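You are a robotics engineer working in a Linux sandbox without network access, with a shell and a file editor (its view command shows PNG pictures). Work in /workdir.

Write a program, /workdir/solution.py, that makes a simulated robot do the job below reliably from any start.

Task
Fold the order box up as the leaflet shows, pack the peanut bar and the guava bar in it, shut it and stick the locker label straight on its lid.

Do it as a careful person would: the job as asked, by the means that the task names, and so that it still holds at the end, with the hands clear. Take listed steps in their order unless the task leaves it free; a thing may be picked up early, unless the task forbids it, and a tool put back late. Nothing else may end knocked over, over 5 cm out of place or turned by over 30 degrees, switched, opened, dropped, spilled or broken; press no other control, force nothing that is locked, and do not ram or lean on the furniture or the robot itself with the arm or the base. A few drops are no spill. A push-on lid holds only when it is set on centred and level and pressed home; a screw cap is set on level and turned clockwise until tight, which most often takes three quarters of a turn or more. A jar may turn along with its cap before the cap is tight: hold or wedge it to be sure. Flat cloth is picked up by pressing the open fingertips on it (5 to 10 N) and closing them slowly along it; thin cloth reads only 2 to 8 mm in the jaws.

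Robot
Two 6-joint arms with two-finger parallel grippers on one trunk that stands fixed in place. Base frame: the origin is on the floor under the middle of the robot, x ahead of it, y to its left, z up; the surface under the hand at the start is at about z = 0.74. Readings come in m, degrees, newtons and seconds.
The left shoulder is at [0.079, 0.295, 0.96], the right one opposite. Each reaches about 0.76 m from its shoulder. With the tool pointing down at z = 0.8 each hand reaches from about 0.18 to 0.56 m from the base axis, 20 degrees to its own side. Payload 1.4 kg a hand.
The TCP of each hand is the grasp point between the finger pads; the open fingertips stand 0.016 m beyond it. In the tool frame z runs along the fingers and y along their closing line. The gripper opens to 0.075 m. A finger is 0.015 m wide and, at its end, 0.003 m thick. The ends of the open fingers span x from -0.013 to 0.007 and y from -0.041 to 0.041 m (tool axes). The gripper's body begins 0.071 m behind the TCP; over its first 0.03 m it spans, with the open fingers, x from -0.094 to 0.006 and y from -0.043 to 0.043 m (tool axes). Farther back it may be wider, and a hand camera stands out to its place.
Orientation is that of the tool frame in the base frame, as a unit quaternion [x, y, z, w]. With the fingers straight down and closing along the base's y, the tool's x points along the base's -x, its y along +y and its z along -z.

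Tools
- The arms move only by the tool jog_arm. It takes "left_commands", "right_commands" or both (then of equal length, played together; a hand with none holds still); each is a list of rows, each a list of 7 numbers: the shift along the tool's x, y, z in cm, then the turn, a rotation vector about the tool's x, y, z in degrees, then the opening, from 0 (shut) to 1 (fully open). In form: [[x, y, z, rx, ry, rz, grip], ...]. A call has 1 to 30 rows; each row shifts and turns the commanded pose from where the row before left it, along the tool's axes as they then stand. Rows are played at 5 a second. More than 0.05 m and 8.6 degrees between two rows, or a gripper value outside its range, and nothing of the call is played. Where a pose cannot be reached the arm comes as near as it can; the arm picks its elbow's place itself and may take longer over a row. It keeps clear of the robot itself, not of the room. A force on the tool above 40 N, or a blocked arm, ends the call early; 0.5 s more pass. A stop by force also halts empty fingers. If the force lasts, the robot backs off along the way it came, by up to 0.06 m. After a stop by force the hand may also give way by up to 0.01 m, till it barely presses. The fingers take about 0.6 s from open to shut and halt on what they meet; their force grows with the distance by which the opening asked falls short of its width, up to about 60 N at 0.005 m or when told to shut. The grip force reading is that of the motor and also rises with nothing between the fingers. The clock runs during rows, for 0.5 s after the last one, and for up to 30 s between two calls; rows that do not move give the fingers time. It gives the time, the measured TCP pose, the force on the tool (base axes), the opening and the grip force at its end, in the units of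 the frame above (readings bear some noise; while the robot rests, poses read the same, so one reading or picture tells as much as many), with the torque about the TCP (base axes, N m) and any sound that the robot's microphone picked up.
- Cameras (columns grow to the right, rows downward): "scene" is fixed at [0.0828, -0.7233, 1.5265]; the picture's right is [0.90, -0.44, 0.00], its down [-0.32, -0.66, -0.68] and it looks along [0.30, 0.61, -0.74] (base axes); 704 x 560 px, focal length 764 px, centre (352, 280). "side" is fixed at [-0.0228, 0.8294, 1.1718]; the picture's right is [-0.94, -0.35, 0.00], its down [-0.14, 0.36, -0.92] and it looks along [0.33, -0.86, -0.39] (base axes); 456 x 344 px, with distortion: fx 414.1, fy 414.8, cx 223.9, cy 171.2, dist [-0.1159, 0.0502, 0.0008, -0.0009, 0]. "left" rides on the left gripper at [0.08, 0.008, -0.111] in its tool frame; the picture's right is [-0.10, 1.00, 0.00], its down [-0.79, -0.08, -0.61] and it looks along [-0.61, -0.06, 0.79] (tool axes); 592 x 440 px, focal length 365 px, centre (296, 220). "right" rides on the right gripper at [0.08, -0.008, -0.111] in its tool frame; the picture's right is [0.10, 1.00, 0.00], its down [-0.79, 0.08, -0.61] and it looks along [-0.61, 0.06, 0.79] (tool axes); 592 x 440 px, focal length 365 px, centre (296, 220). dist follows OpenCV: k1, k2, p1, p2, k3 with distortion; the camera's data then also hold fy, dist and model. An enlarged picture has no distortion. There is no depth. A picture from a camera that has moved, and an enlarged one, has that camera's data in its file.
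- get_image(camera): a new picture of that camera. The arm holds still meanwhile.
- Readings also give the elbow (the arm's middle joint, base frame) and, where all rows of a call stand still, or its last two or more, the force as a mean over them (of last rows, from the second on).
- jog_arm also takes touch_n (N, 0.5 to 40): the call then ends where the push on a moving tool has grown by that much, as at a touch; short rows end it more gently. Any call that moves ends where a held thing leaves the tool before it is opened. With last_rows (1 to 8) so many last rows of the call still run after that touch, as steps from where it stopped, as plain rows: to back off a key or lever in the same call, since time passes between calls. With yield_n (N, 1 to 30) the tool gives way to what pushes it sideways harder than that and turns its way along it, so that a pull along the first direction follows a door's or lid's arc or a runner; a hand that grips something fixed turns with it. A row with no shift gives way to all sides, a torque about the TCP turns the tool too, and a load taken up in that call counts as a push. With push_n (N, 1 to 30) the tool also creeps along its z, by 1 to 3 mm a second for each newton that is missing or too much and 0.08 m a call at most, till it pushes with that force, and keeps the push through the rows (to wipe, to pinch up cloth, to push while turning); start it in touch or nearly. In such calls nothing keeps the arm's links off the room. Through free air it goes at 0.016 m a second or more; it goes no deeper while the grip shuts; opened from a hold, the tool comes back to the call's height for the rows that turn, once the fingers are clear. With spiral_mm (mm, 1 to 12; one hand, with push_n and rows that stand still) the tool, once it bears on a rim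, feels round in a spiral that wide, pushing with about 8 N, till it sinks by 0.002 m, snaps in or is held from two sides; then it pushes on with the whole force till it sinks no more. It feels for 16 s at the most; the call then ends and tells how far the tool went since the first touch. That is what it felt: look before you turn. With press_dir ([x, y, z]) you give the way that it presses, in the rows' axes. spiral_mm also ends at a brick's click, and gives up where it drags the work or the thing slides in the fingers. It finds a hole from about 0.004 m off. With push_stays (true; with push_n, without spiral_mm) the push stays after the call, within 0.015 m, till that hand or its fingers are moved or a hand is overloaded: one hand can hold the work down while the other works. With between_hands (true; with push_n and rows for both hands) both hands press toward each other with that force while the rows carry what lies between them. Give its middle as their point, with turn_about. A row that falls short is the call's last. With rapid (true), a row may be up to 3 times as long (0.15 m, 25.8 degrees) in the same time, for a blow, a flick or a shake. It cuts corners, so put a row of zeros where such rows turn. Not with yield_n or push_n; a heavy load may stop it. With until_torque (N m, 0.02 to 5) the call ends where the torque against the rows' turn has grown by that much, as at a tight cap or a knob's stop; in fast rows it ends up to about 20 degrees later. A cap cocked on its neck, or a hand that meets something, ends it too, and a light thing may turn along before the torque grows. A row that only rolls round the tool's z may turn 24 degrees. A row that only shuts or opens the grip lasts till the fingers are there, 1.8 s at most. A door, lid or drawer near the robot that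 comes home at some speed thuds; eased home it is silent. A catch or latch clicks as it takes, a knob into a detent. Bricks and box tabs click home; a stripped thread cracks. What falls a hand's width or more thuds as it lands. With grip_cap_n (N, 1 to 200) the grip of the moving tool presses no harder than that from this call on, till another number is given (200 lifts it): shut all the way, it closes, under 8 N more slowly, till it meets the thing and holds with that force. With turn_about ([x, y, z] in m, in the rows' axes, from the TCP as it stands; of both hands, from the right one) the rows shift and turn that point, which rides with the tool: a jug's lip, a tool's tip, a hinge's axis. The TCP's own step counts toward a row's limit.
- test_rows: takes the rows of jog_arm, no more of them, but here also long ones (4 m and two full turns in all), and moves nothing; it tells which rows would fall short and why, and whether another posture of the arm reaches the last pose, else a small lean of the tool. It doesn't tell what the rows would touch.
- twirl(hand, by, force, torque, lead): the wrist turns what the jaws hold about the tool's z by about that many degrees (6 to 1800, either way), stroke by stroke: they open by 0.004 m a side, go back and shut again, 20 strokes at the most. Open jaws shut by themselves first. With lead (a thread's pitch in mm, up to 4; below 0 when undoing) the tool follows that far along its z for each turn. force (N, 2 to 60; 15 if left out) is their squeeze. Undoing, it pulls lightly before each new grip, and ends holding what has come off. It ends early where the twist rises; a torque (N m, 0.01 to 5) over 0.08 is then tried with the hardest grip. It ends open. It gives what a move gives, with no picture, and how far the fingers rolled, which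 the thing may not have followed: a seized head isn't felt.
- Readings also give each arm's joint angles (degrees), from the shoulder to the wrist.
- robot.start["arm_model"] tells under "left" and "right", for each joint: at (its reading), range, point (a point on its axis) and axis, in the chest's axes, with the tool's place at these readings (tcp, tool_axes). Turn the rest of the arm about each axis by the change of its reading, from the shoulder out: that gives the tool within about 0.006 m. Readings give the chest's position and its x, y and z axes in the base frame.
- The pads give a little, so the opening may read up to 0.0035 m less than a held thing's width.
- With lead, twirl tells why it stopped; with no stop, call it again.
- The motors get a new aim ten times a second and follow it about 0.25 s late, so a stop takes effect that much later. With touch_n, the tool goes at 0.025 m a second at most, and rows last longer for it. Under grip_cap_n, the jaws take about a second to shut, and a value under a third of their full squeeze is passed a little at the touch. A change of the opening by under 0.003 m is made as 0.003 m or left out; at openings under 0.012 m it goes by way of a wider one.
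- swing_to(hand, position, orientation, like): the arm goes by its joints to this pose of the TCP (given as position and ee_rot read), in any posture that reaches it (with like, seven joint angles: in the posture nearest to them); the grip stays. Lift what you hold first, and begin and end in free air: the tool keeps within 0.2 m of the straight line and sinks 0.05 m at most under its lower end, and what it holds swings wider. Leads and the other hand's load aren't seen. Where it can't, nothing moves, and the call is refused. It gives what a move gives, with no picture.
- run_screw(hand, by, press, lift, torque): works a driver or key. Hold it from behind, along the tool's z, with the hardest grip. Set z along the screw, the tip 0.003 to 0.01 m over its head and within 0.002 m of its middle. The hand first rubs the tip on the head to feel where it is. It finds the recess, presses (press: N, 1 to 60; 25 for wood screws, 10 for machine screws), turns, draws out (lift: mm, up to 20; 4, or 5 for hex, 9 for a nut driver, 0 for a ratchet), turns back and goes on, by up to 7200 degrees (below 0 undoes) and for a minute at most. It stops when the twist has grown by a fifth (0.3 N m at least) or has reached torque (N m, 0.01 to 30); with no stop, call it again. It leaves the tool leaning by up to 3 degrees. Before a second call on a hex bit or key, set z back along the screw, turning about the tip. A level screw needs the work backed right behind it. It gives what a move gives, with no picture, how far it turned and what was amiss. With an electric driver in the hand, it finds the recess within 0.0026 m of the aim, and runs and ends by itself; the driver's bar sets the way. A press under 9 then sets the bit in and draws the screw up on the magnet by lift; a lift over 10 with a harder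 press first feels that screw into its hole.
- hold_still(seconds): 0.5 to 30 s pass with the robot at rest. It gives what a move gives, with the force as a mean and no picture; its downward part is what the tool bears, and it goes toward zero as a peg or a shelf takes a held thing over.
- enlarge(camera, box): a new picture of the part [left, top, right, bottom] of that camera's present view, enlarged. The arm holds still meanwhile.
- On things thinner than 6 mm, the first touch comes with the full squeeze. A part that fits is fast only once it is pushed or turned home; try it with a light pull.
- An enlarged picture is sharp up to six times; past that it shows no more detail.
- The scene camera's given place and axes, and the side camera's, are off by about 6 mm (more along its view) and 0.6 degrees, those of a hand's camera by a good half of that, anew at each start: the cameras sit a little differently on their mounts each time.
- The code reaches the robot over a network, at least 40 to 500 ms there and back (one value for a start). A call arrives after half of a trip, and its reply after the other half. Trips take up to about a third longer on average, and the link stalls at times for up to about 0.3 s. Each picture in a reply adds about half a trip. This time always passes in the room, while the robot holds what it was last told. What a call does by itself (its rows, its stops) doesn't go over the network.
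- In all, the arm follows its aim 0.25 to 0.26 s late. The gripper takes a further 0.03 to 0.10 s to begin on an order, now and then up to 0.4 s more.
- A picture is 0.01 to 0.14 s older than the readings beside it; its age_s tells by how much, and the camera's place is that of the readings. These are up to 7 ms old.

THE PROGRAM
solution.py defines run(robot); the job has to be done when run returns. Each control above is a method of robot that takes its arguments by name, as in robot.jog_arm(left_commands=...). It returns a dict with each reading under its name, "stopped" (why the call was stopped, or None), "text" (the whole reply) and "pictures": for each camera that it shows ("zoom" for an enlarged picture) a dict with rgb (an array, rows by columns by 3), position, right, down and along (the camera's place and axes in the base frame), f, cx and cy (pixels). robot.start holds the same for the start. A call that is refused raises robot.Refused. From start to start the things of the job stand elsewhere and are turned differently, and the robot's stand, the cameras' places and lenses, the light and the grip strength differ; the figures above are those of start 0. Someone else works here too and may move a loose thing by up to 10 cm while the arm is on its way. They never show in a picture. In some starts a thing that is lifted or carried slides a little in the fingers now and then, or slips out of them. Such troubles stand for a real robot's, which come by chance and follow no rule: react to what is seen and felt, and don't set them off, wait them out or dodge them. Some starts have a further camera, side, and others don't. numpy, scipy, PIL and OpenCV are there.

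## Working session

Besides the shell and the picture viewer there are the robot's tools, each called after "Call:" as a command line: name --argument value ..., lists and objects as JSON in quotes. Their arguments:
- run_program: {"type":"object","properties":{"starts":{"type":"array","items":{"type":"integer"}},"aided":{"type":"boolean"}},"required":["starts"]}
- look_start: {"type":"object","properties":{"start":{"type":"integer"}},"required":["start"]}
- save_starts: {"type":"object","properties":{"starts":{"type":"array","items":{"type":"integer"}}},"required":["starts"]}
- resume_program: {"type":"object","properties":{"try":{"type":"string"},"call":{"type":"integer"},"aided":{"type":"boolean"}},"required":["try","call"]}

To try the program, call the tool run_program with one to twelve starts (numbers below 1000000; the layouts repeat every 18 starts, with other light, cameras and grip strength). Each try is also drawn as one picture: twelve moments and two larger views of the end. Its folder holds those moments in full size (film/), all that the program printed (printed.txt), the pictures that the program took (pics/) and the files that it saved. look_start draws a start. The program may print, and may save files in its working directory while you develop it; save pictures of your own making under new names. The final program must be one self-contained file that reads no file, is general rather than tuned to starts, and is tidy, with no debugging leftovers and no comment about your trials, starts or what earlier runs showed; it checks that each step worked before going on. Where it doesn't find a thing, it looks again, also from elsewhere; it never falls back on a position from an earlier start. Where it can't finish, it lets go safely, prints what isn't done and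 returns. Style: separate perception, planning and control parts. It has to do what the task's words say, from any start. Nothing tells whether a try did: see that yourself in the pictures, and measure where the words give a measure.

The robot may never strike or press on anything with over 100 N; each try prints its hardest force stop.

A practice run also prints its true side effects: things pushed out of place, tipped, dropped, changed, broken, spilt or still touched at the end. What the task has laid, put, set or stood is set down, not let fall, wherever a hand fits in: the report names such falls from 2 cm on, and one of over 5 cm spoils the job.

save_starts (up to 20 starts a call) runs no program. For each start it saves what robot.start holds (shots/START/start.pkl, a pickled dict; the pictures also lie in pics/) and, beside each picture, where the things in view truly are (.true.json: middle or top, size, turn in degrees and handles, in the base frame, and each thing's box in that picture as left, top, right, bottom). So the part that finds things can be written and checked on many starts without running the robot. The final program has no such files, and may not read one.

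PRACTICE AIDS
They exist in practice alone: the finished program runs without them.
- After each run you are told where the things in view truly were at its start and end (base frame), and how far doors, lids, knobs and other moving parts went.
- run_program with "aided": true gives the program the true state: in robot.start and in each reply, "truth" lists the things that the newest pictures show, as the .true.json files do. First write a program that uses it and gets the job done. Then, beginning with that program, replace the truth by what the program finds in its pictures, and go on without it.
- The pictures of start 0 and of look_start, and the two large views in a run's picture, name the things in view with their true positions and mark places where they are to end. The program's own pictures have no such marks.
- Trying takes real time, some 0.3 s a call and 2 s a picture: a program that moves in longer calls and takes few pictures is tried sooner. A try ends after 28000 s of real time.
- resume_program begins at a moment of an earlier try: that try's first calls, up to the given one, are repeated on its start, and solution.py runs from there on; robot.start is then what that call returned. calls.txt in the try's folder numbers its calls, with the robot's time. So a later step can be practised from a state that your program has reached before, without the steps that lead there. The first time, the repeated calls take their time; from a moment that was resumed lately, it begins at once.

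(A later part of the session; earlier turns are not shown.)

Call:
run_program --starts '[18,1,21,24,26,27,28,29,12,33,34,25]' --aided true

```text
start 18: the program ran to its end; ended at 121 s after 88 calls; force stops 0; side effects: ob label is still touched; picture: runs/090_start18/film.png
truly, at the start (base frame, m): order box middle [0.346, 0.008, 0.741], turned -71.0 degrees; peanut bar middle [0.411, 0.255, 0.748], turned 12.0 degrees; order box inside top [0.35, 0.01, 0.743], turned -71.0 degrees; guava bar middle [0.297, 0.344, 0.748], turned -157.0 degrees; locker label middle [0.268, -0.398, 0.815], turned -74.0 degrees; order box right front ear middle [0.303, -0.127, 0.741], turned to -0.0 degrees (shut 90.0, open 0.0); order box right outer wall middle [0.386, -0.107, 0.741], turned to -0.0 degrees (shut 90.0, open 0.0); order box right wall top middle [0.396, -0.138, 0.741], turned to 0.0 degrees (shut 90.0, open 0.0); order box front wall middle [0.265, -0.019, 0.741], turned to 0.0 degrees (shut 90.0, open 0.0); order box left inner wall middle [0.286, 0.185, 0.741], turned to 0.0 degrees (shut 90.0, open 0.0); order box right inner wall middle [0.406, -0.168, 0.741], turned to 0.0 degrees (shut 90.0, open 0.0); order box left wall top middle [0.296, 0.155, 0.741], turned to 0.0 degrees (shut 90.0, open 0.0); order box left outer wall middle [0.306, 0.124, 0.741], turned to -0.0 degrees (shut 90.0, open 0.0); order box left back ear middle [0.389, 0.144, 0.741], turned to 0.0 degrees (shut 90.0, open 0.0); order box right back ear middle [0.463, -0.073, 0.741], turned to 0.0 degrees (shut 90.0, open 0.0); order box left lid wing middle [0.474, 0.161, 0.741], turned to 0.0 degrees (shut 90.0, open 0.0)
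truly, at the end (base frame, m): order box middle [0.346, 0.008, 0.741], turned -71.0 degrees; peanut bar middle [0.411, 0.255, 0.748], turned 12.0 degrees; order box inside top [0.35, 0.01, 0.743], turned -71.0 degrees; guava bar middle [0.297, 0.344, 0.748], turned -157.0 degrees; locker label middle [0.381, 0.025, 0.828], turned -74.0 degrees; order box back wall middle [0.427, 0.036, 0.741], turned to -0.0 degrees (shut 90.0, open 0.0); order box front wall middle [0.265, -0.019, 0.741], turned to 0.0 degrees (shut 90.0, open 0.0); order box left outer wall middle [0.306, 0.124, 0.741], turned to -0.0 degrees (shut 90.0, open 0.0); order box right outer wall middle [0.386, -0.107, 0.741], turned to -0.0 degrees (shut 90.0, open 0.0); order box left back ear middle [0.389, 0.144, 0.741], turned to 0.0 degrees (shut 90.0, open 0.0); order box right back ear middle [0.463, -0.073, 0.741], turned to 0.0 degrees (shut 90.0, open 0.0); order box lid middle [0.506, 0.063, 0.741], turned to -0.0 degrees (shut 90.0, open 0.0); order box left front ear middle [0.229, 0.09, 0.741], turned to -0.0 degrees (shut 90.0, open 0.0); order box right front ear middle [0.303, -0.127, 0.741], turned to -0.0 degrees (shut 90.0, open 0.0); order box left wall top middle [0.296, 0.155, 0.741], turned to 0.0 degrees (shut 90.0, open 0.0); order box right wall top middle [0.396, -0.138, 0.741], turned to 0.0 degrees (shut 90.0, open 0.0)
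truly, parts that move: order box right front ear turns from 90 (shut) to 0 (open) degrees: -0 at the start, -0 to -0 on the way, -0 at the end; order box right outer wall turns from 90 (shut) to 0 (open) degrees: -0 at the start, -0 to -0 on the way, -0 at the end; order box right wall top turns from 90 (shut) to 0 (open) degrees: 0 at the start, 0 to 0 on the way, 0 at the end; order box front wall turns from 90 (shut) to 0 (open) degrees: 0 at the start, 0 to 0 on the way, 0 at the end; order box left inner wall turns from 90 (shut) to 0 (open) degrees: 0 at the start, 0 to 0 on the way, 0 at the end; order box right inner wall turns from 90 (shut) to 0 (open) degrees: 0 at the start, 0 to 0 on the way, 0 at the end; order box left wall top turns from 90 (shut) to 0 (open) degrees: 0 at the start, 0 to 0 on the way, 0 at the end; order box left outer wall turns from 90 (shut) to 0 (open) degrees: -0 at the start, -0 to -0 on the way, -0 at the end

start 1: the program ran to its end; ended at 126 s after 85 calls; force stops 0; side effects: none; picture: runs/090_start1/film.png
truly, at the start (base frame, m): order box middle [0.265, 0.152, 0.741], turned -100.0 degrees; peanut bar middle [0.433, 0.394, 0.748], turned -55.0 degrees; order box inside top [0.269, 0.151, 0.743], turned -100.0 degrees; guava bar middle [0.231, 0.493, 0.748], turned -31.0 degrees; locker label middle [0.44, -0.245, 0.815], turned -91.0 degrees; order box right outer wall middle [0.243, 0.032, 0.741], turned to -0.0 degrees (shut 90.0, open 0.0); order box right wall top middle [0.237, 0.0, 0.741], turned to 0.0 degrees (shut 90.0, open 0.0); order box right back ear middle [0.327, 0.024, 0.741], turned to 0.0 degrees (shut 90.0, open 0.0); order box right inner wall middle [0.232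, -0.031, 0.741], turned to 0.0 degrees (shut 90.0, open 0.0); order box right front ear middle [0.162, 0.054, 0.741], turned to -0.0 degrees (shut 90.0, open 0.0); order box back wall middle [0.35, 0.137, 0.741], turned to -0.0 degrees (shut 90.0, open 0.0); order box front wall middle [0.181, 0.167, 0.741], turned to 0.0 degrees (shut 90.0, open 0.0); order box left front ear middle [0.203, 0.28, 0.741], turned to -0.0 degrees (shut 90.0, open 0.0); order box left wall top middle [0.293, 0.304, 0.741], turned to 0.0 degrees (shut 90.0, open 0.0); order box left inner wall middle [0.299, 0.336, 0.741], turned to 0.0 degrees (shut 90.0, open 0.0); order box right lid wing middle [0.414, 0.02, 0.741], turned to 0.0 degrees (shut 90.0, open 0.0)
truly, at the end (base frame, m): order box middle [0.265, 0.152, 0.741], turned -100.0 degrees; peanut bar middle [0.433, 0.394, 0.748], turned -55.0 degrees; order box inside top [0.269, 0.151, 0.743], turned -100.0 degrees; guava bar middle [0.231, 0.493, 0.748], turned -31.0 degrees; locker label middle [0.443, -0.242, 0.816], turned -87.0 degrees; order box back wall middle [0.35, 0.137, 0.741], turned to -0.0 degrees (shut 90.0, open 0.0); order box right back ear middle [0.327, 0.024, 0.741], turned to 0.0 degrees (shut 90.0, open 0.0); order box lid middle [0.432, 0.122, 0.741], turned to -0.0 degrees (shut 90.0, open 0.0); order box right lid wing middle [0.414, 0.02, 0.741], turned to 0.0 degrees (shut 90.0, open 0.0); order box right outer wall middle [0.243, 0.032, 0.741], turned to -0.0 degrees (shut 90.0, open 0.0); order box right wall top middle [0.237, 0.0, 0.741], turned to 0.0 degrees (shut 90.0, open 0.0); order box left back ear middle [0.369, 0.25, 0.741], turned to 0.0 degrees (shut 90.0, open 0.0); order box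 tuck flap middle [0.511, 0.107, 0.741], turned to -0.0 degrees (shut 90.0, open 0.0); order box left lid wing middle [0.451, 0.223, 0.741], turned to 0.0 degrees (shut 90.0, open 0.0); order box right inner wall middle [0.232, -0.031, 0.741], turned to 0.0 degrees (shut 90.0, open 0.0); order box left front ear middle [0.203, 0.28, 0.741], turned to -0.0 degrees (shut 90.0, open 0.0)
truly, parts that move: order box right outer wall turns from 90 (shut) to 0 (open) degrees: -0 at the start, -0 to -0 on the way, -0 at the end; order box right wall top turns from 90 (shut) to 0 (open) degrees: 0 at the start, 0 to 0 on the way, 0 at the end; order box right back ear turns from 90 (shut) to 0 (open) degrees: 0 at the start, 0 to 0 on the way, 0 at the end; order box right inner wall turns from 90 (shut) to 0 (open) degrees: 0 at the start, 0 to 0 on the way, 0 at the end; order box right front ear turns from 90 (shut) to 0 (open) degrees: -0 at the start, -0 to -0 on the way, -0 at the end; order box back wall turns from 90 (shut) to 0 (open) degrees: -0 at the start, -0 to -0 on the way, -0 at the end; order box front wall turns from 90 (shut) to 0 (open) degrees: 0 at the start, 0 to 0 on the way, 0 at the end; order box left front ear turns from 90 (shut) to 0 (open) degrees: -0 at the start, -0 to -0 on the way, -0 at the end

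start 21: the program ran to its end; ended at 114 s after 78 calls; force stops 0; side effects: ob label is still touched; picture: runs/090_start21/film.png
truly, at the start (base frame, m): order box middle [0.367, 0.088, 0.741], turned -108.0 degrees; peanut bar middle [0.354, 0.493, 0.748], turned 53.0 degrees; order box inside top [0.371, 0.087, 0.743], turned -108.0 degrees; guava bar middle [0.563, 0.324, 0.748], turned -10.0 degrees; locker label middle [0.464, -0.288, 0.815], turned -52.0 degrees; order box left inner wall middle [0.424, 0.266, 0.741], turned to 0.0 degrees (shut 90.0, open 0.0); order box left front ear middle [0.322, 0.223, 0.741], turned to -0.0 degrees (shut 90.0, open 0.0); order box left wall top middle [0.415, 0.235, 0.741], turned to 0.0 degrees (shut 90.0, open 0.0); order box right front ear middle [0.252, 0.004, 0.741], turned to -0.0 degrees (shut 90.0, open 0.0); order box left outer wall middle [0.405, 0.204, 0.741], turned to -0.0 degrees (shut 90.0, open 0.0); order box right wall top middle [0.32, -0.06, 0.741], turned to 0.0 degrees (shut 90.0, open 0.0); order box right outer wall middle [0.33, -0.029, 0.741], turned to -0.0 degrees (shut 90.0, open 0.0); order box right inner wall middle [0.31, -0.09, 0.741], turned to 0.0 degrees (shut 90.0, open 0.0); order box front wall middle [0.286, 0.114, 0.741], turned to 0.0 degrees (shut 90.0, open 0.0); order box right back ear middle [0.412, -0.047, 0.741], turned to 0.0 degrees (shut 90.0, open 0.0); order box left back ear middle [0.482, 0.171, 0.741], turned to 0.0 degrees (shut 90.0, open 0.0)
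truly, at the end (base frame, m): order box middle [0.367, 0.088, 0.741], turned -108.0 degrees; peanut bar middle [0.354, 0.493, 0.748], turned 53.0 degrees; order box inside top [0.371, 0.087, 0.743], turned -108.0 degrees; guava bar middle [0.563, 0.324, 0.748], turned -10.0 degrees; locker label middle [0.38, 0.069, 0.825], turned -62.0 degrees; order box right outer wall middle [0.33, -0.029, 0.741], turned to -0.0 degrees (shut 90.0, open 0.0); order box back wall middle [0.449, 0.062, 0.741], turned to -0.0 degrees (shut 90.0, open 0.0); order box front wall middle [0.286, 0.114, 0.741], turned to 0.0 degrees (shut 90.0, open 0.0); order box right back ear middle [0.412, -0.047, 0.741], turned to 0.0 degrees (shut 90.0, open 0.0); order box right front ear middle [0.252, 0.004, 0.741], turned to -0.0 degrees (shut 90.0, open 0.0); order box right wall top middle [0.32, -0.06, 0.741], turned to 0.0 degrees (shut 90.0, open 0.0); order box right inner wall middle [0.31, -0.09, 0.741], turned to 0.0 degrees (shut 90.0, open 0.0); order box left outer wall middle [0.405, 0.204, 0.741], turned to -0.0 degrees (shut 90.0, open 0.0); order box left back ear middle [0.482, 0.171, 0.741], turned to 0.0 degrees (shut 90.0, open 0.0); order box left front ear middle [0.322, 0.223, 0.741], turned to -0.0 degrees (shut 90.0, open 0.0); order box lid middle [0.529, 0.036, 0.741], turned to -0.0 degrees (shut 90.0, open 0.0)
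truly, parts that move: order box left inner wall turns from 90 (shut) to 0 (open) degrees: 0 at the start, 0 to 0 on the way, 0 at the end; order box left front ear turns from 90 (shut) to 0 (open) degrees: -0 at the start, -0 to -0 on the way, -0 at the end; order box left wall top turns from 90 (shut) to 0 (open) degrees: 0 at the start, 0 to 0 on the way, 0 at the end; order box right front ear turns from 90 (shut) to 0 (open) degrees: -0 at the start, -0 to -0 on the way, -0 at the end; order box left outer wall turns from 90 (shut) to 0 (open) degrees: -0 at the start, -0 to -0 on the way, -0 at the end; order box right wall top turns from 90 (shut) to 0 (open) degrees: 0 at the start, 0 to 0 on the way, 0 at the end; order box right outer wall turns from 90 (shut) to 0 (open) degrees: -0 at the start, -0 to -0 on the way, -0 at the end; order box right inner wall turns from 90 (shut) to 0 (open) degrees: 0 at the start, 0 to 0 on the way, 0 at the end

start 24: the program ran to its end; ended at 117 s after 88 calls; force stops 0; side effects: ob label is still touched; picture: runs/090_start24/film.png
truly, at the start (base frame, m): order box middle [0.383, 0.064, 0.741], turned -81.0 degrees; peanut bar middle [0.291, 0.34, 0.748], turned -121.0 degrees; order box inside top [0.386, 0.065, 0.743], turned -81.0 degrees; guava bar middle [0.489, 0.389, 0.748], turned 20.0 degrees; locker label middle [0.399, -0.27, 0.815], turned -128.0 degrees; order box right front ear middle [0.317, -0.062, 0.741], turned to -0.0 degrees (shut 90.0, open 0.0); order box front wall middle [0.298, 0.051, 0.741], turned to 0.0 degrees (shut 90.0, open 0.0); order box right outer wall middle [0.401, -0.057, 0.741], turned to -0.0 degrees (shut 90.0, open 0.0); order box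 right wall top middle [0.406, -0.089, 0.741], turned to 0.0 degrees (shut 90.0, open 0.0); order box right inner wall middle [0.411, -0.121, 0.741], turned to 0.0 degrees (shut 90.0, open 0.0); order box left inner wall middle [0.355, 0.249, 0.741], turned to 0.0 degrees (shut 90.0, open 0.0); order box left wall top middle [0.359, 0.217, 0.741], turned to 0.0 degrees (shut 90.0, open 0.0); order box left front ear middle [0.282, 0.165, 0.741], turned to -0.0 degrees (shut 90.0, open 0.0); order box right back ear middle [0.483, -0.037, 0.741], turned to 0.0 degrees (shut 90.0, open 0.0); order box left outer wall middle [0.364, 0.185, 0.741], turned to -0.0 degrees (shut 90.0, open 0.0); order box back wall middle [0.467, 0.077, 0.741], turned to -0.0 degrees (shut 90.0, open 0.0)
truly, at the end (base frame, m): order box middle [0.383, 0.064, 0.741], turned -81.0 degrees; peanut bar middle [0.291, 0.34, 0.748], turned -121.0 degrees; order box inside top [0.386, 0.065, 0.743], turned -81.0 degrees; guava bar middle [0.489, 0.389, 0.748], turned 20.0 degrees; locker label middle [0.393, 0.089, 0.825], turned -92.0 degrees; order box front wall middle [0.298, 0.051, 0.741], turned to 0.0 degrees (shut 90.0, open 0.0); order box left outer wall middle [0.364, 0.185, 0.741], turned to -0.0 degrees (shut 90.0, open 0.0); order box back wall middle [0.467, 0.077, 0.741], turned to -0.0 degrees (shut 90.0, open 0.0); order box left front ear middle [0.282, 0.165, 0.741], turned to -0.0 degrees (shut 90.0, open 0.0); order box left wall top middle [0.359, 0.217, 0.741], turned to 0.0 degrees (shut 90.0, open 0.0); order box left back ear middle [0.449, 0.19, 0.741], turned to 0.0 degrees (shut 90.0, open 0.0); order box right outer wall middle [0.401, -0.057, 0.741], turned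 to -0.0 degrees (shut 90.0, open 0.0); label feeder middle [0.446, -0.307, 0.777], turned -128.0 degrees; order box left inner wall middle [0.355, 0.249, 0.741], turned to 0.0 degrees (shut 90.0, open 0.0); order box right front ear middle [0.317, -0.062, 0.741], turned to -0.0 degrees (shut 90.0, open 0.0); order box right back ear middle [0.483, -0.037, 0.741], turned to 0.0 degrees (shut 90.0, open 0.0)
truly, parts that move: order box right front ear turns from 90 (shut) to 0 (open) degrees: -0 at the start, -0 to -0 on the way, -0 at the end; order box front wall turns from 90 (shut) to 0 (open) degrees: 0 at the start, 0 to 0 on the way, 0 at the end; order box right outer wall turns from 90 (shut) to 0 (open) degrees: -0 at the start, -0 to -0 on the way, -0 at the end; order box right wall top turns from 90 (shut) to 0 (open) degrees: 0 at the start, 0 to 0 on the way, 0 at the end; order box right inner wall turns from 90 (shut) to 0 (open) degrees: 0 at the start, 0 to 0 on the way, 0 at the end; order box left inner wall turns from 90 (shut) to 0 (open) degrees: 0 at the start, 0 to 0 on the way, 0 at the end; order box left wall top turns from 90 (shut) to 0 (open) degrees: 0 at the start, 0 to 0 on the way, 0 at the end; order box left front ear turns from 90 (shut) to 0 (open) degrees: -0 at the start, -0 to -0 on the way, -0 at the end

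start 26: the program ran to its end; ended at 117 s after 83 calls; force stops 0; side effects: ob label is still touched; picture: runs/090_start26/film.png
truly, at the start (base frame, m): order box middle [0.255, 0.04, 0.741], turned -97.0 degrees; peanut bar middle [0.293, 0.349, 0.748], turned -24.0 degrees; order box inside top [0.259, 0.039, 0.743], turned -97.0 degrees; guava bar middle [0.476, 0.243, 0.748], turned 57.0 degrees; locker label middle [0.448, -0.336, 0.815], turned -70.0 degrees; order box right back ear middle [0.324, -0.085, 0.741], turned to 0.0 degrees (shut 90.0, open 0.0); order box left inner wall middle [0.278, 0.225, 0.741], turned to 0.0 degrees (shut 90.0, open 0.0); order box left wall top middle [0.274, 0.193, 0.741], turned to 0.0 degrees (shut 90.0, open 0.0); order box right outer wall middle [0.24, -0.082, 0.741], turned to -0.0 degrees (shut 90.0, open 0.0); order box left outer wall middle [0.27, 0.161, 0.741], turned to -0.0 degrees (shut 90.0, open 0.0); order box right lid wing middle [0.411, -0.084, 0.741], turned to 0.0 degrees (shut 90.0, open 0.0); order box right wall top middle [0.236, -0.114, 0.741], turned to 0.0 degrees (shut 90.0, open 0.0); order box left back ear middle [0.353, 0.143, 0.741], turned to 0.0 degrees (shut 90.0, open 0.0); order box right inner wall middle [0.232, -0.146, 0.741], turned to 0.0 degrees (shut 90.0, open 0.0); order box back wall middle [0.34, 0.029, 0.741], turned to -0.0 degrees (shut 90.0, open 0.0); order box lid middle [0.423, 0.019, 0.741], turned to -0.0 degrees (shut 90.0, open 0.0)
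truly, at the end (base frame, m): order box middle [0.255, 0.04, 0.741], turned -97.0 degrees; peanut bar middle [0.293, 0.349, 0.748], turned -24.0 degrees; order box inside top [0.259, 0.039, 0.743], turned -97.0 degrees; guava bar middle [0.476, 0.243, 0.748], turned 57.0 degrees; locker label middle [0.369, 0.036, 0.83], turned -126.0 degrees; order box back wall middle [0.34, 0.029, 0.741], turned to -0.0 degrees (shut 90.0, open 0.0); order box lid middle [0.423, 0.019, 0.741], turned to -0.0 degrees (shut 90.0, open 0.0); order box left back ear middle [0.353, 0.143, 0.741], turned to 0.0 degrees (shut 90.0, open 0.0); order box left lid wing middle [0.437, 0.121, 0.741], turned to 0.0 degrees (shut 90.0, open 0.0); order box right back ear middle [0.324, -0.085, 0.741], turned to 0.0 degrees (shut 90.0, open 0.0); order box right lid wing middle [0.411, -0.084, 0.741], turned to 0.0 degrees (shut 90.0, open 0.0); order box tuck flap middle [0.503, 0.009, 0.741], turned to -0.0 degrees (shut 90.0, open 0.0); order box left outer wall middle [0.27, 0.161, 0.741], turned to -0.0 degrees (shut 90.0, open 0.0); order box right outer wall middle [0.24, -0.082, 0.741], turned to -0.0 degrees (shut 90.0, open 0.0); order box left wall top middle [0.274, 0.193, 0.741], turned to 0.0 degrees (shut 90.0, open 0.0); order box front wall middle [0.17, 0.05, 0.741], turned to 0.0 degrees (shut 90.0, open 0.0)
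truly, parts that move: order box right back ear turns from 90 (shut) to 0 (open) degrees: 0 at the start, 0 to 0 on the way, 0 at the end; order box left inner wall turns from 90 (shut) to 0 (open) degrees: 0 at the start, 0 to 0 on the way, 0 at the end; order box left wall top turns from 90 (shut) to 0 (open) degrees: 0 at the start, 0 to 0 on the way, 0 at the end; order box right outer wall turns from 90 (shut) to 0 (open) degrees: -0 at the start, -0 to -0 on the way, -0 at the end; order box left outer wall turns from 90 (shut) to 0 (open) degrees: -0 at the start, -0 to -0 on the way, -0 at the end; order box right lid wing turns from 90 (shut) to 0 (open) degrees: 0 at the start, 0 to 0 on the way, 0 at the end; order box right wall top turns from 90 (shut) to 0 (open) degrees: 0 at the start, 0 to 0 on the way, 0 at the end; order box left back ear turns from 90 (shut) to 0 (open) degrees: 0 at the start, 0 to 0 on the way, 0 at the end

start 27: the program ran to its end; ended at 101 s after 81 calls; force stops 0; side effects: ob label is still touched; picture: runs/090_start27/film.png
truly, at the start (base frame, m): order box middle [0.279, 0.074, 0.741], turned -80.0 degrees; peanut bar middle [0.357, 0.291, 0.748], turned 128.0 degrees; order box inside top [0.283, 0.074, 0.743], turned -80.0 degrees; guava bar middle [0.491, 0.35, 0.748], turned -134.0 degrees; locker label middle [0.355, -0.359, 0.815], turned -107.0 degrees; order box right outer wall middle [0.302, -0.047, 0.741], turned to -0.0 degrees (shut 90.0, open 0.0); order box right front ear middle [0.218, -0.054, 0.741], turned to -0.0 degrees (shut 90.0, open 0.0); order box right wall top middle [0.308, -0.079, 0.741], turned to 0.0 degrees (shut 90.0, open 0.0); order box right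 inner wall middle [0.313, -0.11, 0.741], turned to 0.0 degrees (shut 90.0, open 0.0); order box right back ear middle [0.383, -0.024, 0.741], turned to 0.0 degrees (shut 90.0, open 0.0); order box front wall middle [0.196, 0.058, 0.741], turned to 0.0 degrees (shut 90.0, open 0.0); order box back wall middle [0.364, 0.089, 0.741], turned to -0.0 degrees (shut 90.0, open 0.0); order box left back ear middle [0.341, 0.202, 0.741], turned to 0.0 degrees (shut 90.0, open 0.0); order box left wall top middle [0.251, 0.226, 0.741], turned to 0.0 degrees (shut 90.0, open 0.0); order box left inner wall middle [0.246, 0.257, 0.741], turned to 0.0 degrees (shut 90.0, open 0.0); order box left outer wall middle [0.257, 0.194, 0.741], turned to -0.0 degrees (shut 90.0, open 0.0)
truly, at the end (base frame, m): order box middle [0.279, 0.074, 0.741], turned -80.0 degrees; peanut bar middle [0.357, 0.291, 0.748], turned 128.0 degrees; order box inside top [0.283, 0.074, 0.743], turned -80.0 degrees; guava bar middle [0.491, 0.35, 0.748], turned -134.0 degrees; locker label middle [0.383, 0.035, 0.829], turned -89.0 degrees; order box back wall middle [0.364, 0.089, 0.741], turned to -0.0 degrees (shut 90.0, open 0.0); order box right back ear middle [0.383, -0.024, 0.741], turned to 0.0 degrees (shut 90.0, open 0.0); order box right outer wall middle [0.302, -0.047, 0.741], turned to -0.0 degrees (shut 90.0, open 0.0); order box lid middle [0.446, 0.104, 0.741], turned to -0.0 degrees (shut 90.0, open 0.0); order box right lid wing middle [0.466, 0.003, 0.741], turned to 0.0 degrees (shut 90.0, open 0.0); order box right wall top middle [0.308, -0.079, 0.741], turned to 0.0 degrees (shut 90.0, open 0.0); order box right inner wall middle [0.313, -0.11, 0.741], turned to 0.0 degrees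 (shut 90.0, open 0.0); order box left back ear middle [0.341, 0.202, 0.741], turned to 0.0 degrees (shut 90.0, open 0.0); order box front wall middle [0.196, 0.058, 0.741], turned to 0.0 degrees (shut 90.0, open 0.0); order box right front ear middle [0.218, -0.054, 0.741], turned to -0.0 degrees (shut 90.0, open 0.0); order box left lid wing middle [0.428, 0.206, 0.741], turned to 0.0 degrees (shut 90.0, open 0.0)
truly, parts that move: order box right outer wall turns from 90 (shut) to 0 (open) degrees: -0 at the start, -0 to -0 on the way, -0 at the end; order box right front ear turns from 90 (shut) to 0 (open) degrees: -0 at the start, -0 to -0 on the way, -0 at the end; order box right wall top turns from 90 (shut) to 0 (open) degrees: 0 at the start, 0 to 0 on the way, 0 at the end; order box right inner wall turns from 90 (shut) to 0 (open) degrees: 0 at the start, 0 to 0 on the way, 0 at the end; order box right back ear turns from 90 (shut) to 0 (open) degrees: 0 at the start, 0 to 0 on the way, 0 at the end; order box front wall turns from 90 (shut) to 0 (open) degrees: 0 at the start, 0 to 0 on the way, 0 at the end; order box back wall turns from 90 (shut) to 0 (open) degrees: -0 at the start, -0 to -0 on the way, -0 at the end; order box left back ear turns from 90 (shut) to 0 (open) degrees: 0 at the start, 0 to 0 on the way, 0 at the end

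start 28: the program ran to its end; ended at 118 s after 102 calls; force stops 0; side effects: ob label is still touched; picture: runs/090_start28/film.png
truly, at the start (base frame, m): order box middle [0.33, 0.119, 0.741], turned -85.0 degrees; peanut bar middle [0.372, 0.364, 0.748], turned -136.0 degrees; order box inside top [0.334, 0.12, 0.743], turned -85.0 degrees; guava bar middle [0.349, 0.477, 0.748], turned -62.0 degrees; locker label middle [0.383, -0.28, 0.815], turned -60.0 degrees; order box right front ear middle [0.255, -0.002, 0.742], turned to 0.0 degrees (shut 90.0, open 0.0); order box left inner wall middle [0.314, 0.305, 0.742], turned to 0.0 degrees (shut 90.0, open 0.0); order box right outer wall middle [0.34, -0.003, 0.742], turned to 0.0 degrees (shut 90.0, open 0.0); order box right wall top middle [0.343, -0.035, 0.742], turned to 0.0 degrees (shut 90.0, open 0.0); order box right inner wall middle [0.345, -0.067, 0.742], turned to 0.0 degrees (shut 90.0, open 0.0); order box left wall top middle [0.316, 0.274, 0.742], turned to 0.0 degrees (shut 90.0, open 0.0); order box front wall middle [0.245, 0.112, 0.742], turned to 0.0 degrees (shut 90.0, open 0.0); order box left outer wall middle [0.319, 0.241, 0.742], turned to -0.0 degrees (shut 90.0, open 0.0); order box left back ear middle [0.404, 0.241, 0.742], turned to 0.0 degrees (shut 90.0, open 0.0); order box right back ear middle [0.423, 0.012, 0.741], turned to 0.0 degrees (shut 90.0, open 0.0); order box left front ear middle [0.236, 0.227, 0.742], turned to -0.0 degrees (shut 90.0, open 0.0)
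truly, at the end (base frame, m): order box middle [0.33, 0.119, 0.741], turned -85.0 degrees; peanut bar middle [0.372, 0.364, 0.748], turned -136.0 degrees; order box inside top [0.334, 0.12, 0.743], turned -85.0 degrees; guava bar middle [0.349, 0.477, 0.748], turned -62.0 degrees; locker label middle [0.38, 0.106, 0.829], turned -62.0 degrees; order box back wall middle [0.415, 0.127, 0.741], turned to 0.0 degrees (shut 90.0, open 0.0); order box right outer wall middle [0.34, -0.003, 0.742], turned to 0.0 degrees (shut 90.0, open 0.0); order box right back ear middle [0.423, 0.012, 0.741], turned to 0.0 degrees (shut 90.0, open 0.0); order box front wall middle [0.245, 0.112, 0.742], turned to 0.0 degrees (shut 90.0, open 0.0); order box right wall top middle [0.343, -0.035, 0.742], turned to 0.0 degrees (shut 90.0, open 0.0); order box right front ear middle [0.255, -0.002, 0.742], turned to 0.0 degrees (shut 90.0, open 0.0); order box lid middle [0.498, 0.134, 0.741], turned to 0.0 degrees (shut 90.0, open 0.0); order box left back ear middle [0.404, 0.241, 0.742], turned to 0.0 degrees (shut 90.0, open 0.0); order box left outer wall middle [0.319, 0.241, 0.742], turned to -0.0 degrees (shut 90.0, open 0.0); order box right lid wing middle [0.508, 0.031, 0.741], turned to 0.0 degrees (shut 90.0, open 0.0); order box right inner wall middle [0.345, -0.067, 0.742], turned to 0.0 degrees (shut 90.0, open 0.0)
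truly, parts that move: order box right front ear turns from 90 (shut) to 0 (open) degrees: 0 at the start, 0 to 0 on the way, 0 at the end; order box left inner wall turns from 90 (shut) to 0 (open) degrees: 0 at the start, 0 to 0 on the way, 0 at the end; order box right outer wall turns from 90 (shut) to 0 (open) degrees: 0 at the start, 0 to 0 on the way, 0 at the end; order box right wall top turns from 90 (shut) to 0 (open) degrees: 0 at the start, 0 to 0 on the way, 0 at the end; order box right inner wall turns from 90 (shut) to 0 (open) degrees: 0 at the start, 0 to 0 on the way, 0 at the end; order box left wall top turns from 90 (shut) to 0 (open) degrees: 0 at the start, 0 to 0 on the way, 0 at the end; order box front wall turns from 90 (shut) to 0 (open) degrees: 0 at the start, 0 to 0 on the way, 0 at the end; order box left outer wall turns from 90 (shut) to 0 (open) degrees: -0 at the start, -0 to -0 on the way, -0 at the end

start 29: the program ran to its end; ended at 104 s after 80 calls; force stops 0; side effects: ob label is still touched; picture: runs/090_start29/film.png
truly, at the start (base frame, m): order box middle [0.448, 0.087, 0.741], turned -124.0 degrees; peanut bar middle [0.548, 0.399, 0.748], turned 54.0 degrees; order box inside top [0.452, 0.085, 0.743], turned -124.0 degrees; guava bar middle [0.569, 0.546, 0.748], turned -37.0 degrees; locker label middle [0.376, -0.263, 0.815], turned -78.0 degrees; order box right inner wall middle [0.344, -0.068, 0.741], turned to 0.0 degrees (shut 90.0, open 0.0); order box right wall top middle [0.362, -0.041, 0.741], turned to 0.0 degrees (shut 90.0, open 0.0); order box right front ear middle [0.314, 0.039, 0.741], turned to -0.0 degrees (shut 90.0, open 0.0); order box right outer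 wall middle [0.38, -0.014, 0.741], turned to -0.0 degrees (shut 90.0, open 0.0); order box right back ear middle [0.454, -0.055, 0.741], turned to 0.0 degrees (shut 90.0, open 0.0); order box front wall middle [0.377, 0.135, 0.741], turned to 0.0 degrees (shut 90.0, open 0.0); label feeder middle [0.435, -0.251, 0.777], turned -78.0 degrees; order box right lid wing middle [0.532, -0.093, 0.741], turned to 0.0 degrees (shut 90.0, open 0.0); order box back wall middle [0.519, 0.04, 0.741], turned to -0.0 degrees (shut 90.0, open 0.0); order box lid middle [0.589, -0.007, 0.741], turned to -0.0 degrees (shut 90.0, open 0.0); order box left front ear middle [0.442, 0.23, 0.741], turned to -0.0 degrees (shut 90.0, open 0.0)
truly, at the end (base frame, m): order box middle [0.448, 0.087, 0.741], turned -124.0 degrees; peanut bar middle [0.548, 0.399, 0.748], turned 54.0 degrees; order box inside top [0.452, 0.085, 0.743], turned -124.0 degrees; guava bar middle [0.569, 0.546, 0.748], turned -37.0 degrees; locker label middle [0.401, 0.112, 0.828], turned -90.0 degrees; order box front wall middle [0.377, 0.135, 0.741], turned to 0.0 degrees (shut 90.0, open 0.0); order box right front ear middle [0.314, 0.039, 0.741], turned to -0.0 degrees (shut 90.0, open 0.0); order box left front ear middle [0.442, 0.23, 0.741], turned to -0.0 degrees (shut 90.0, open 0.0); order box right outer wall middle [0.38, -0.014, 0.741], turned to -0.0 degrees (shut 90.0, open 0.0); label feeder middle [0.435, -0.251, 0.777], turned -78.0 degrees; order box left outer wall middle [0.516, 0.189, 0.741], turned to -0.0 degrees (shut 90.0, open 0.0); order box back wall middle [0.519, 0.04, 0.741], turned to -0.0 degrees (shut 90.0, open 0.0); order box right wall top middle [0.362, -0.041, 0.741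], turned to 0.0 degrees (shut 90.0, open 0.0); order box left wall top middle [0.534, 0.216, 0.741], turned to 0.0 degrees (shut 90.0, open 0.0); order box right back ear middle [0.454, -0.055, 0.741], turned to 0.0 degrees (shut 90.0, open 0.0); order box right inner wall middle [0.344, -0.068, 0.741], turned to 0.0 degrees (shut 90.0, open 0.0)
truly, parts that move: order box right inner wall turns from 90 (shut) to 0 (open) degrees: 0 at the start, 0 to 0 on the way, 0 at the end; order box right wall top turns from 90 (shut) to 0 (open) degrees: 0 at the start, 0 to 0 on the way, 0 at the end; order box right front ear turns from 90 (shut) to 0 (open) degrees: -0 at the start, -0 to -0 on the way, -0 at the end; order box right outer wall turns from 90 (shut) to 0 (open) degrees: -0 at the start, -0 to -0 on the way, -0 at the end; order box right back ear turns from 90 (shut) to 0 (open) degrees: 0 at the start, 0 to 0 on the way, 0 at the end; order box front wall turns from 90 (shut) to 0 (open) degrees: 0 at the start, 0 to 0 on the way, 0 at the end; order box right lid wing turns from 90 (shut) to 0 (open) degrees: 0 at the start, 0 to 0 on the way, 0 at the end; order box back wall turns from 90 (shut) to 0 (open) degrees: -0 at the start, -0 to -0 on the way, -0 at the end

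start 12: the program ran to its end; ended at 103 s after 79 calls; force stops 0; side effects: ob label is still touched; picture: runs/090_start12/film.png
truly, at the start (base frame, m): order box middle [0.401, 0.138, 0.741], turned -79.0 degrees; peanut bar middle [0.453, 0.428, 0.748], turned 72.0 degrees; order box inside top [0.405, 0.139, 0.743], turned -79.0 degrees; guava bar middle [0.572, 0.396, 0.748], turned 25.0 degrees; locker label middle [0.559, -0.233, 0.815], turned -71.0 degrees; order box left inner wall middle [0.364, 0.321, 0.741], turned to 0.0 degrees (shut 90.0, open 0.0); order box left wall top middle [0.371, 0.29, 0.741], turned to 0.0 degrees (shut 90.0, open 0.0); order box right front ear middle [0.341, 0.009, 0.741], turned to -0.0 degrees (shut 90.0, open 0.0); order box left front ear middle [0.296, 0.234, 0.741], turned to -0.0 degrees (shut 90.0, open 0.0); order box left outer wall middle [0.377, 0.258, 0.741], turned to -0.0 degrees (shut 90.0, open 0.0); order box front wall middle [0.318, 0.121, 0.741], turned to 0.0 degrees (shut 90.0, open 0.0); order box right outer wall middle [0.425, 0.018, 0.741], turned to -0.0 degrees (shut 90.0, open 0.0); order box left back ear middle [0.461, 0.267, 0.741], turned to 0.0 degrees (shut 90.0, open 0.0); order box right wall top middle [0.432, -0.014, 0.741], turned to 0.0 degrees (shut 90.0, open 0.0); order box right inner wall middle [0.438, -0.045, 0.741], turned to 0.0 degrees (shut 90.0, open 0.0); order box right back ear middle [0.506, 0.042, 0.741], turned to 0.0 degrees (shut 90.0, open 0.0)
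truly, at the end (base frame, m): order box middle [0.401, 0.138, 0.741], turned -79.0 degrees; peanut bar middle [0.453, 0.428, 0.748], turned 72.0 degrees; order box inside top [0.405, 0.139, 0.743], turned -79.0 degrees; guava bar middle [0.572, 0.396, 0.748], turned 25.0 degrees; locker label middle [0.377, 0.033, 0.828], turned -90.0 degrees; order box right front ear middle [0.341, 0.009, 0.741], turned to -0.0 degrees (shut 90.0, open 0.0); order box right outer wall middle [0.425, 0.018, 0.741], turned to -0.0 degrees (shut 90.0, open 0.0); order box right wall top middle [0.432, -0.014, 0.741], turned to 0.0 degrees (shut 90.0, open 0.0); order box front wall middle [0.318, 0.121, 0.741], turned to 0.0 degrees (shut 90.0, open 0.0); order box right inner wall middle [0.438, -0.045, 0.741], turned to 0.0 degrees (shut 90.0, open 0.0); order box right back ear middle [0.506, 0.042, 0.741], turned to 0.0 degrees (shut 90.0, open 0.0); order box back wall middle [0.485, 0.155, 0.741], turned to -0.0 degrees (shut 90.0, open 0.0); order box left front ear middle [0.296, 0.234, 0.741], turned to -0.0 degrees (shut 90.0, open 0.0); order box left inner wall middle [0.364, 0.321, 0.741], turned to 0.0 degrees (shut 90.0, open 0.0); order box left wall top middle [0.371, 0.29, 0.741], turned to 0.0 degrees (shut 90.0, open 0.0); order box left outer wall middle [0.377, 0.258, 0.741], turned to -0.0 degrees (shut 90.0, open 0.0)
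truly, parts that move: order box left inner wall turns from 90 (shut) to 0 (open) degrees: 0 at the start, 0 to 0 on the way, 0 at the end; order box left wall top turns from 90 (shut) to 0 (open) degrees: 0 at the start, 0 to 0 on the way, 0 at the end; order box right front ear turns from 90 (shut) to 0 (open) degrees: -0 at the start, -0 to -0 on the way, -0 at the end; order box left front ear turns from 90 (shut) to 0 (open) degrees: -0 at the start, -0 to -0 on the way, -0 at the end; order box left outer wall turns from 90 (shut) to 0 (open) degrees: -0 at the start, -0 to -0 on the way, -0 at the end; order box front wall turns from 90 (shut) to 0 (open) degrees: 0 at the start, 0 to 0 on the way, 0 at the end; order box right outer wall turns from 90 (shut) to 0 (open) degrees: -0 at the start, -0 to -0 on the way, -0 at the end; order box left back ear turns from 90 (shut) to 0 (open) degrees: 0 at the start, 0 to 0 on the way, 0 at the end

start 33: the program ran to its end; ended at 80 s after 75 calls; force stops 0; side effects: ob label is still touched; picture: runs/090_start33/film.png
truly, at the start (base frame, m): order box middle [0.449, 0.084, 0.741], turned -97.0 degrees; peanut bar middle [0.443, 0.366, 0.748], turned -177.0 degrees; order box inside top [0.453, 0.084, 0.743], turned -97.0 degrees; guava bar middle [0.641, 0.305, 0.748], turned 1.0 degrees; locker label middle [0.603, -0.263, 0.815], turned -92.0 degrees; order box left front ear middle [0.38, 0.209, 0.741], turned to -0.0 degrees (shut 90.0, open 0.0); order box right front ear middle [0.351, -0.019, 0.741], turned to -0.0 degrees (shut 90.0, open 0.0); order box front wall middle [0.365, 0.095, 0.741], turned to 0.0 degrees (shut 90.0, open 0.0); order box left outer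 wall middle [0.465, 0.206, 0.741], turned to -0.0 degrees (shut 90.0, open 0.0); order box left wall top middle [0.469, 0.238, 0.741], turned to 0.0 degrees (shut 90.0, open 0.0); order box left inner wall middle [0.473, 0.269, 0.741], turned to 0.0 degrees (shut 90.0, open 0.0); order box right wall top middle [0.43, -0.069, 0.741], turned to 0.0 degrees (shut 90.0, open 0.0); order box right inner wall middle [0.426, -0.101, 0.741], turned to 0.0 degrees (shut 90.0, open 0.0); order box right outer wall middle [0.434, -0.037, 0.741], turned to -0.0 degrees (shut 90.0, open 0.0); order box left back ear middle [0.547, 0.188, 0.741], turned to 0.0 degrees (shut 90.0, open 0.0); order box right back ear middle [0.518, -0.04, 0.741], turned to 0.0 degrees (shut 90.0, open 0.0)
truly, at the end (base frame, m): order box middle [0.449, 0.084, 0.741], turned -97.0 degrees; peanut bar middle [0.443, 0.366, 0.748], turned -177.0 degrees; order box inside top [0.453, 0.084, 0.743], turned -97.0 degrees; guava bar middle [0.641, 0.305, 0.748], turned 1.0 degrees; locker label middle [0.384, 0.035, 0.829], turned -90.0 degrees; order box right front ear middle [0.351, -0.019, 0.741], turned to -0.0 degrees (shut 90.0, open 0.0); order box front wall middle [0.365, 0.095, 0.741], turned to 0.0 degrees (shut 90.0, open 0.0); order box right outer wall middle [0.434, -0.037, 0.741], turned to -0.0 degrees (shut 90.0, open 0.0); order box right wall top middle [0.43, -0.069, 0.741], turned to 0.0 degrees (shut 90.0, open 0.0); order box right inner wall middle [0.426, -0.101, 0.741], turned to 0.0 degrees (shut 90.0, open 0.0); order box right back ear middle [0.518, -0.04, 0.741], turned to 0.0 degrees (shut 90.0, open 0.0); order box left front ear middle [0.38, 0.209, 0.741], turned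 to -0.0 degrees (shut 90.0, open 0.0); order box back wall middle [0.534, 0.074, 0.741], turned to -0.0 degrees (shut 90.0, open 0.0); order box left outer wall middle [0.465, 0.206, 0.741], turned to -0.0 degrees (shut 90.0, open 0.0); order box left wall top middle [0.469, 0.238, 0.741], turned to 0.0 degrees (shut 90.0, open 0.0); order box left back ear middle [0.547, 0.188, 0.741], turned to 0.0 degrees (shut 90.0, open 0.0)
truly, parts that move: order box left front ear turns from 90 (shut) to 0 (open) degrees: -0 at the start, -0 to -0 on the way, -0 at the end; order box right front ear turns from 90 (shut) to 0 (open) degrees: -0 at the start, -0 to -0 on the way, -0 at the end; order box front wall turns from 90 (shut) to 0 (open) degrees: 0 at the start, 0 to 0 on the way, 0 at the end; order box left outer wall turns from 90 (shut) to 0 (open) degrees: -0 at the start, -0 to -0 on the way, -0 at the end; order box left wall top turns from 90 (shut) to 0 (open) degrees: 0 at the start, 0 to 0 on the way, 0 at the end; order box left inner wall turns from 90 (shut) to 0 (open) degrees: 0 at the start, 0 to 0 on the way, 0 at the end; order box right wall top turns from 90 (shut) to 0 (open) degrees: 0 at the start, 0 to 0 on the way, 0 at the end; order box right inner wall turns from 90 (shut) to 0 (open) degrees: 0 at the start, 0 to 0 on the way, 0 at the end

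start 34: the program ran to its end; ended at 113 s after 82 calls; force stops 0; side effects: ob label is still touched; picture: runs/090_start34/film.png
truly, at the start (base frame, m): order box middle [0.251, 0.02, 0.741], turned -64.0 degrees; peanut bar middle [0.29, 0.287, 0.748], turned -146.0 degrees; order box inside top [0.254, 0.021, 0.743], turned -64.0 degrees; guava bar middle [0.431, 0.332, 0.748], turned -130.0 degrees; locker label middle [0.474, -0.346, 0.815], turned -51.0 degrees; order box left lid wing middle [0.357, 0.188, 0.741], turned to 0.0 degrees (shut 90.0, open 0.0); order box right outer wall middle [0.305, -0.09, 0.741], turned to -0.0 degrees (shut 90.0, open 0.0); order box right wall top middle [0.319, -0.119, 0.741], turned to 0.0 degrees (shut 90.0, open 0.0); order box right inner wall middle [0.333, -0.148, 0.741], turned to 0.0 degrees (shut 90.0, open 0.0); order box right back ear middle [0.377, -0.046, 0.741], turned to 0.0 degrees (shut 90.0, open 0.0); order box left back ear middle [0.275, 0.16, 0.741], turned to 0.0 degrees (shut 90.0, open 0.0); order box right front ear middle [0.226, -0.121, 0.741], turned to -0.0 degrees (shut 90.0, open 0.0); order box lid middle [0.402, 0.095, 0.741], turned to -0.0 degrees (shut 90.0, open 0.0); order box back wall middle [0.327, 0.058, 0.741], turned to -0.0 degrees (shut 90.0, open 0.0); order box tuck flap middle [0.474, 0.13, 0.741], turned to -0.0 degrees (shut 90.0, open 0.0); order box right lid wing middle [0.449, 0.003, 0.741], turned to 0.0 degrees (shut 90.0, open 0.0)
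truly, at the end (base frame, m): order box middle [0.251, 0.02, 0.741], turned -64.0 degrees; peanut bar middle [0.29, 0.287, 0.748], turned -146.0 degrees; order box inside top [0.254, 0.021, 0.743], turned -64.0 degrees; guava bar middle [0.431, 0.332, 0.748], turned -130.0 degrees; locker label middle [0.38, 0.037, 0.829], turned -60.0 degrees; order box back wall middle [0.327, 0.058, 0.741], turned to -0.0 degrees (shut 90.0, open 0.0); order box right back ear middle [0.377, -0.046, 0.741], turned to 0.0 degrees (shut 90.0, open 0.0); order box lid middle [0.402, 0.095, 0.741], turned to -0.0 degrees (shut 90.0, open 0.0); order box right lid wing middle [0.449, 0.003, 0.741], turned to 0.0 degrees (shut 90.0, open 0.0); order box right outer wall middle [0.305, -0.09, 0.741], turned to -0.0 degrees (shut 90.0, open 0.0); order box right wall top middle [0.319, -0.119, 0.741], turned to 0.0 degrees (shut 90.0, open 0.0); order box tuck flap middle [0.474, 0.13, 0.741], turned to -0.0 degrees (shut 90.0, open 0.0); order box left back ear middle [0.275, 0.16, 0.741], turned to 0.0 degrees (shut 90.0, open 0.0); order box left lid wing middle [0.357, 0.188, 0.741], turned to 0.0 degrees (shut 90.0, open 0.0); order box right inner wall middle [0.333, -0.148, 0.741], turned to 0.0 degrees (shut 90.0, open 0.0); order box front wall middle [0.174, -0.018, 0.741], turned to 0.0 degrees (shut 90.0, open 0.0)
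truly, parts that move: order box left lid wing turns from 90 (shut) to 0 (open) degrees: 0 at the start, 0 to 0 on the way, 0 at the end; order box right outer wall turns from 90 (shut) to 0 (open) degrees: -0 at the start, -0 to -0 on the way, -0 at the end; order box right wall top turns from 90 (shut) to 0 (open) degrees: 0 at the start, 0 to 0 on the way, 0 at the end; order box right inner wall turns from 90 (shut) to 0 (open) degrees: 0 at the start, 0 to 0 on the way, 0 at the end; order box right back ear turns from 90 (shut) to 0 (open) degrees: 0 at the start, 0 to 0 on the way, 0 at the end; order box left back ear turns from 90 (shut) to 0 (open) degrees: 0 at the start, 0 to 0 on the way, 0 at the end; order box right front ear turns from 90 (shut) to 0 (open) degrees: -0 at the start, -0 to -0 on the way, -0 at the end; order box lid turns from 90 (shut) to 0 (open) degrees: -0 at the start, -0 to -0 on the way, -0 at the end

start 25: the program ran to its end; ended at 113 s after 80 calls; force stops 0; side effects: ob label is still touched; picture: runs/090_start25/film.png
truly, at the start (base frame, m): order box middle [0.375, -0.113, 0.741], turned -105.0 degrees; peanut bar middle [0.368, 0.25, 0.748], turned 167.0 degrees; order box inside top [0.379, -0.114, 0.743], turned -105.0 degrees; guava bar middle [0.535, 0.125, 0.748], turned -66.0 degrees; locker label middle [0.565, -0.361, 0.815], turned -119.0 degrees; order box left front ear middle [0.323, 0.019, 0.741], turned to -0.0 degrees (shut 90.0, open 0.0); order box left inner wall middle [0.422, 0.067, 0.741], turned to 0.0 degrees (shut 90.0, open 0.0); order box left wall top middle [0.414, 0.037, 0.741], turned to 0.0 degrees (shut 90.0, open 0.0); order box left outer wall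 middle [0.406, 0.005, 0.741], turned to -0.0 degrees (shut 90.0, open 0.0); order box right front ear middle [0.264, -0.203, 0.741], turned to -0.0 degrees (shut 90.0, open 0.0); order box front wall middle [0.292, -0.091, 0.741], turned to 0.0 degrees (shut 90.0, open 0.0); order box right outer wall middle [0.344, -0.231, 0.741], turned to -0.0 degrees (shut 90.0, open 0.0); order box right wall top middle [0.335, -0.263, 0.741], turned to 0.0 degrees (shut 90.0, open 0.0); order box left back ear middle [0.485, -0.024, 0.741], turned to 0.0 degrees (shut 90.0, open 0.0); order box right inner wall middle [0.327, -0.294, 0.741], turned to 0.0 degrees (shut 90.0, open 0.0); order box right back ear middle [0.427, -0.246, 0.741], turned to 0.0 degrees (shut 90.0, open 0.0)
truly, at the end (base frame, m): order box middle [0.375, -0.113, 0.741], turned -105.0 degrees; peanut bar middle [0.368, 0.25, 0.748], turned 167.0 degrees; order box inside top [0.379, -0.114, 0.743], turned -105.0 degrees; guava bar middle [0.535, 0.125, 0.748], turned -66.0 degrees; locker label middle [0.38, 0.034, 0.83], turned -88.0 degrees; order box left front ear middle [0.323, 0.019, 0.741], turned to -0.0 degrees (shut 90.0, open 0.0); order box left outer wall middle [0.406, 0.005, 0.741], turned to -0.0 degrees (shut 90.0, open 0.0); order box left wall top middle [0.414, 0.037, 0.741], turned to 0.0 degrees (shut 90.0, open 0.0); order box left inner wall middle [0.422, 0.067, 0.741], turned to 0.0 degrees (shut 90.0, open 0.0); order box left back ear middle [0.485, -0.024, 0.741], turned to 0.0 degrees (shut 90.0, open 0.0); order box front wall middle [0.292, -0.091, 0.741], turned to 0.0 degrees (shut 90.0, open 0.0); order box back wall middle [0.458, -0.135, 0.741], turned to -0.0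 degrees (shut 90.0, open 0.0); order box left lid wing middle [0.566, -0.057, 0.741], turned to 0.0 degrees (shut 90.0, open 0.0); order box right front ear middle [0.264, -0.203, 0.741], turned to -0.0 degrees (shut 90.0, open 0.0); order box lid middle [0.539, -0.156, 0.741], turned to -0.0 degrees (shut 90.0, open 0.0); order box right outer wall middle [0.344, -0.231, 0.741], turned to -0.0 degrees (shut 90.0, open 0.0)
truly, parts that move: order box left front ear turns from 90 (shut) to 0 (open) degrees: -0 at the start, -0 to -0 on the way, -0 at the end; order box left inner wall turns from 90 (shut) to 0 (open) degrees: 0 at the start, 0 to 0 on the way, 0 at the end; order box left wall top turns from 90 (shut) to 0 (open) degrees: 0 at the start, 0 to 0 on the way, 0 at the end; order box left outer wall turns from 90 (shut) to 0 (open) degrees: -0 at the start, -0 to -0 on the way, -0 at the end; order box right front ear turns from 90 (shut) to 0 (open) degrees: -0 at the start, -0 to -0 on the way, -0 at the end; order box front wall turns from 90 (shut) to 0 (open) degrees: 0 at the start, 0 to 0 on the way, 0 at the end; order box right outer wall turns from 90 (shut) to 0 (open) degrees: -0 at the start, -0 to -0 on the way, -0 at the end; order box right wall top turns from 90 (shut) to 0 (open) degrees: 0 at the start, 0 to 0 on the way, 0 at the end
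```

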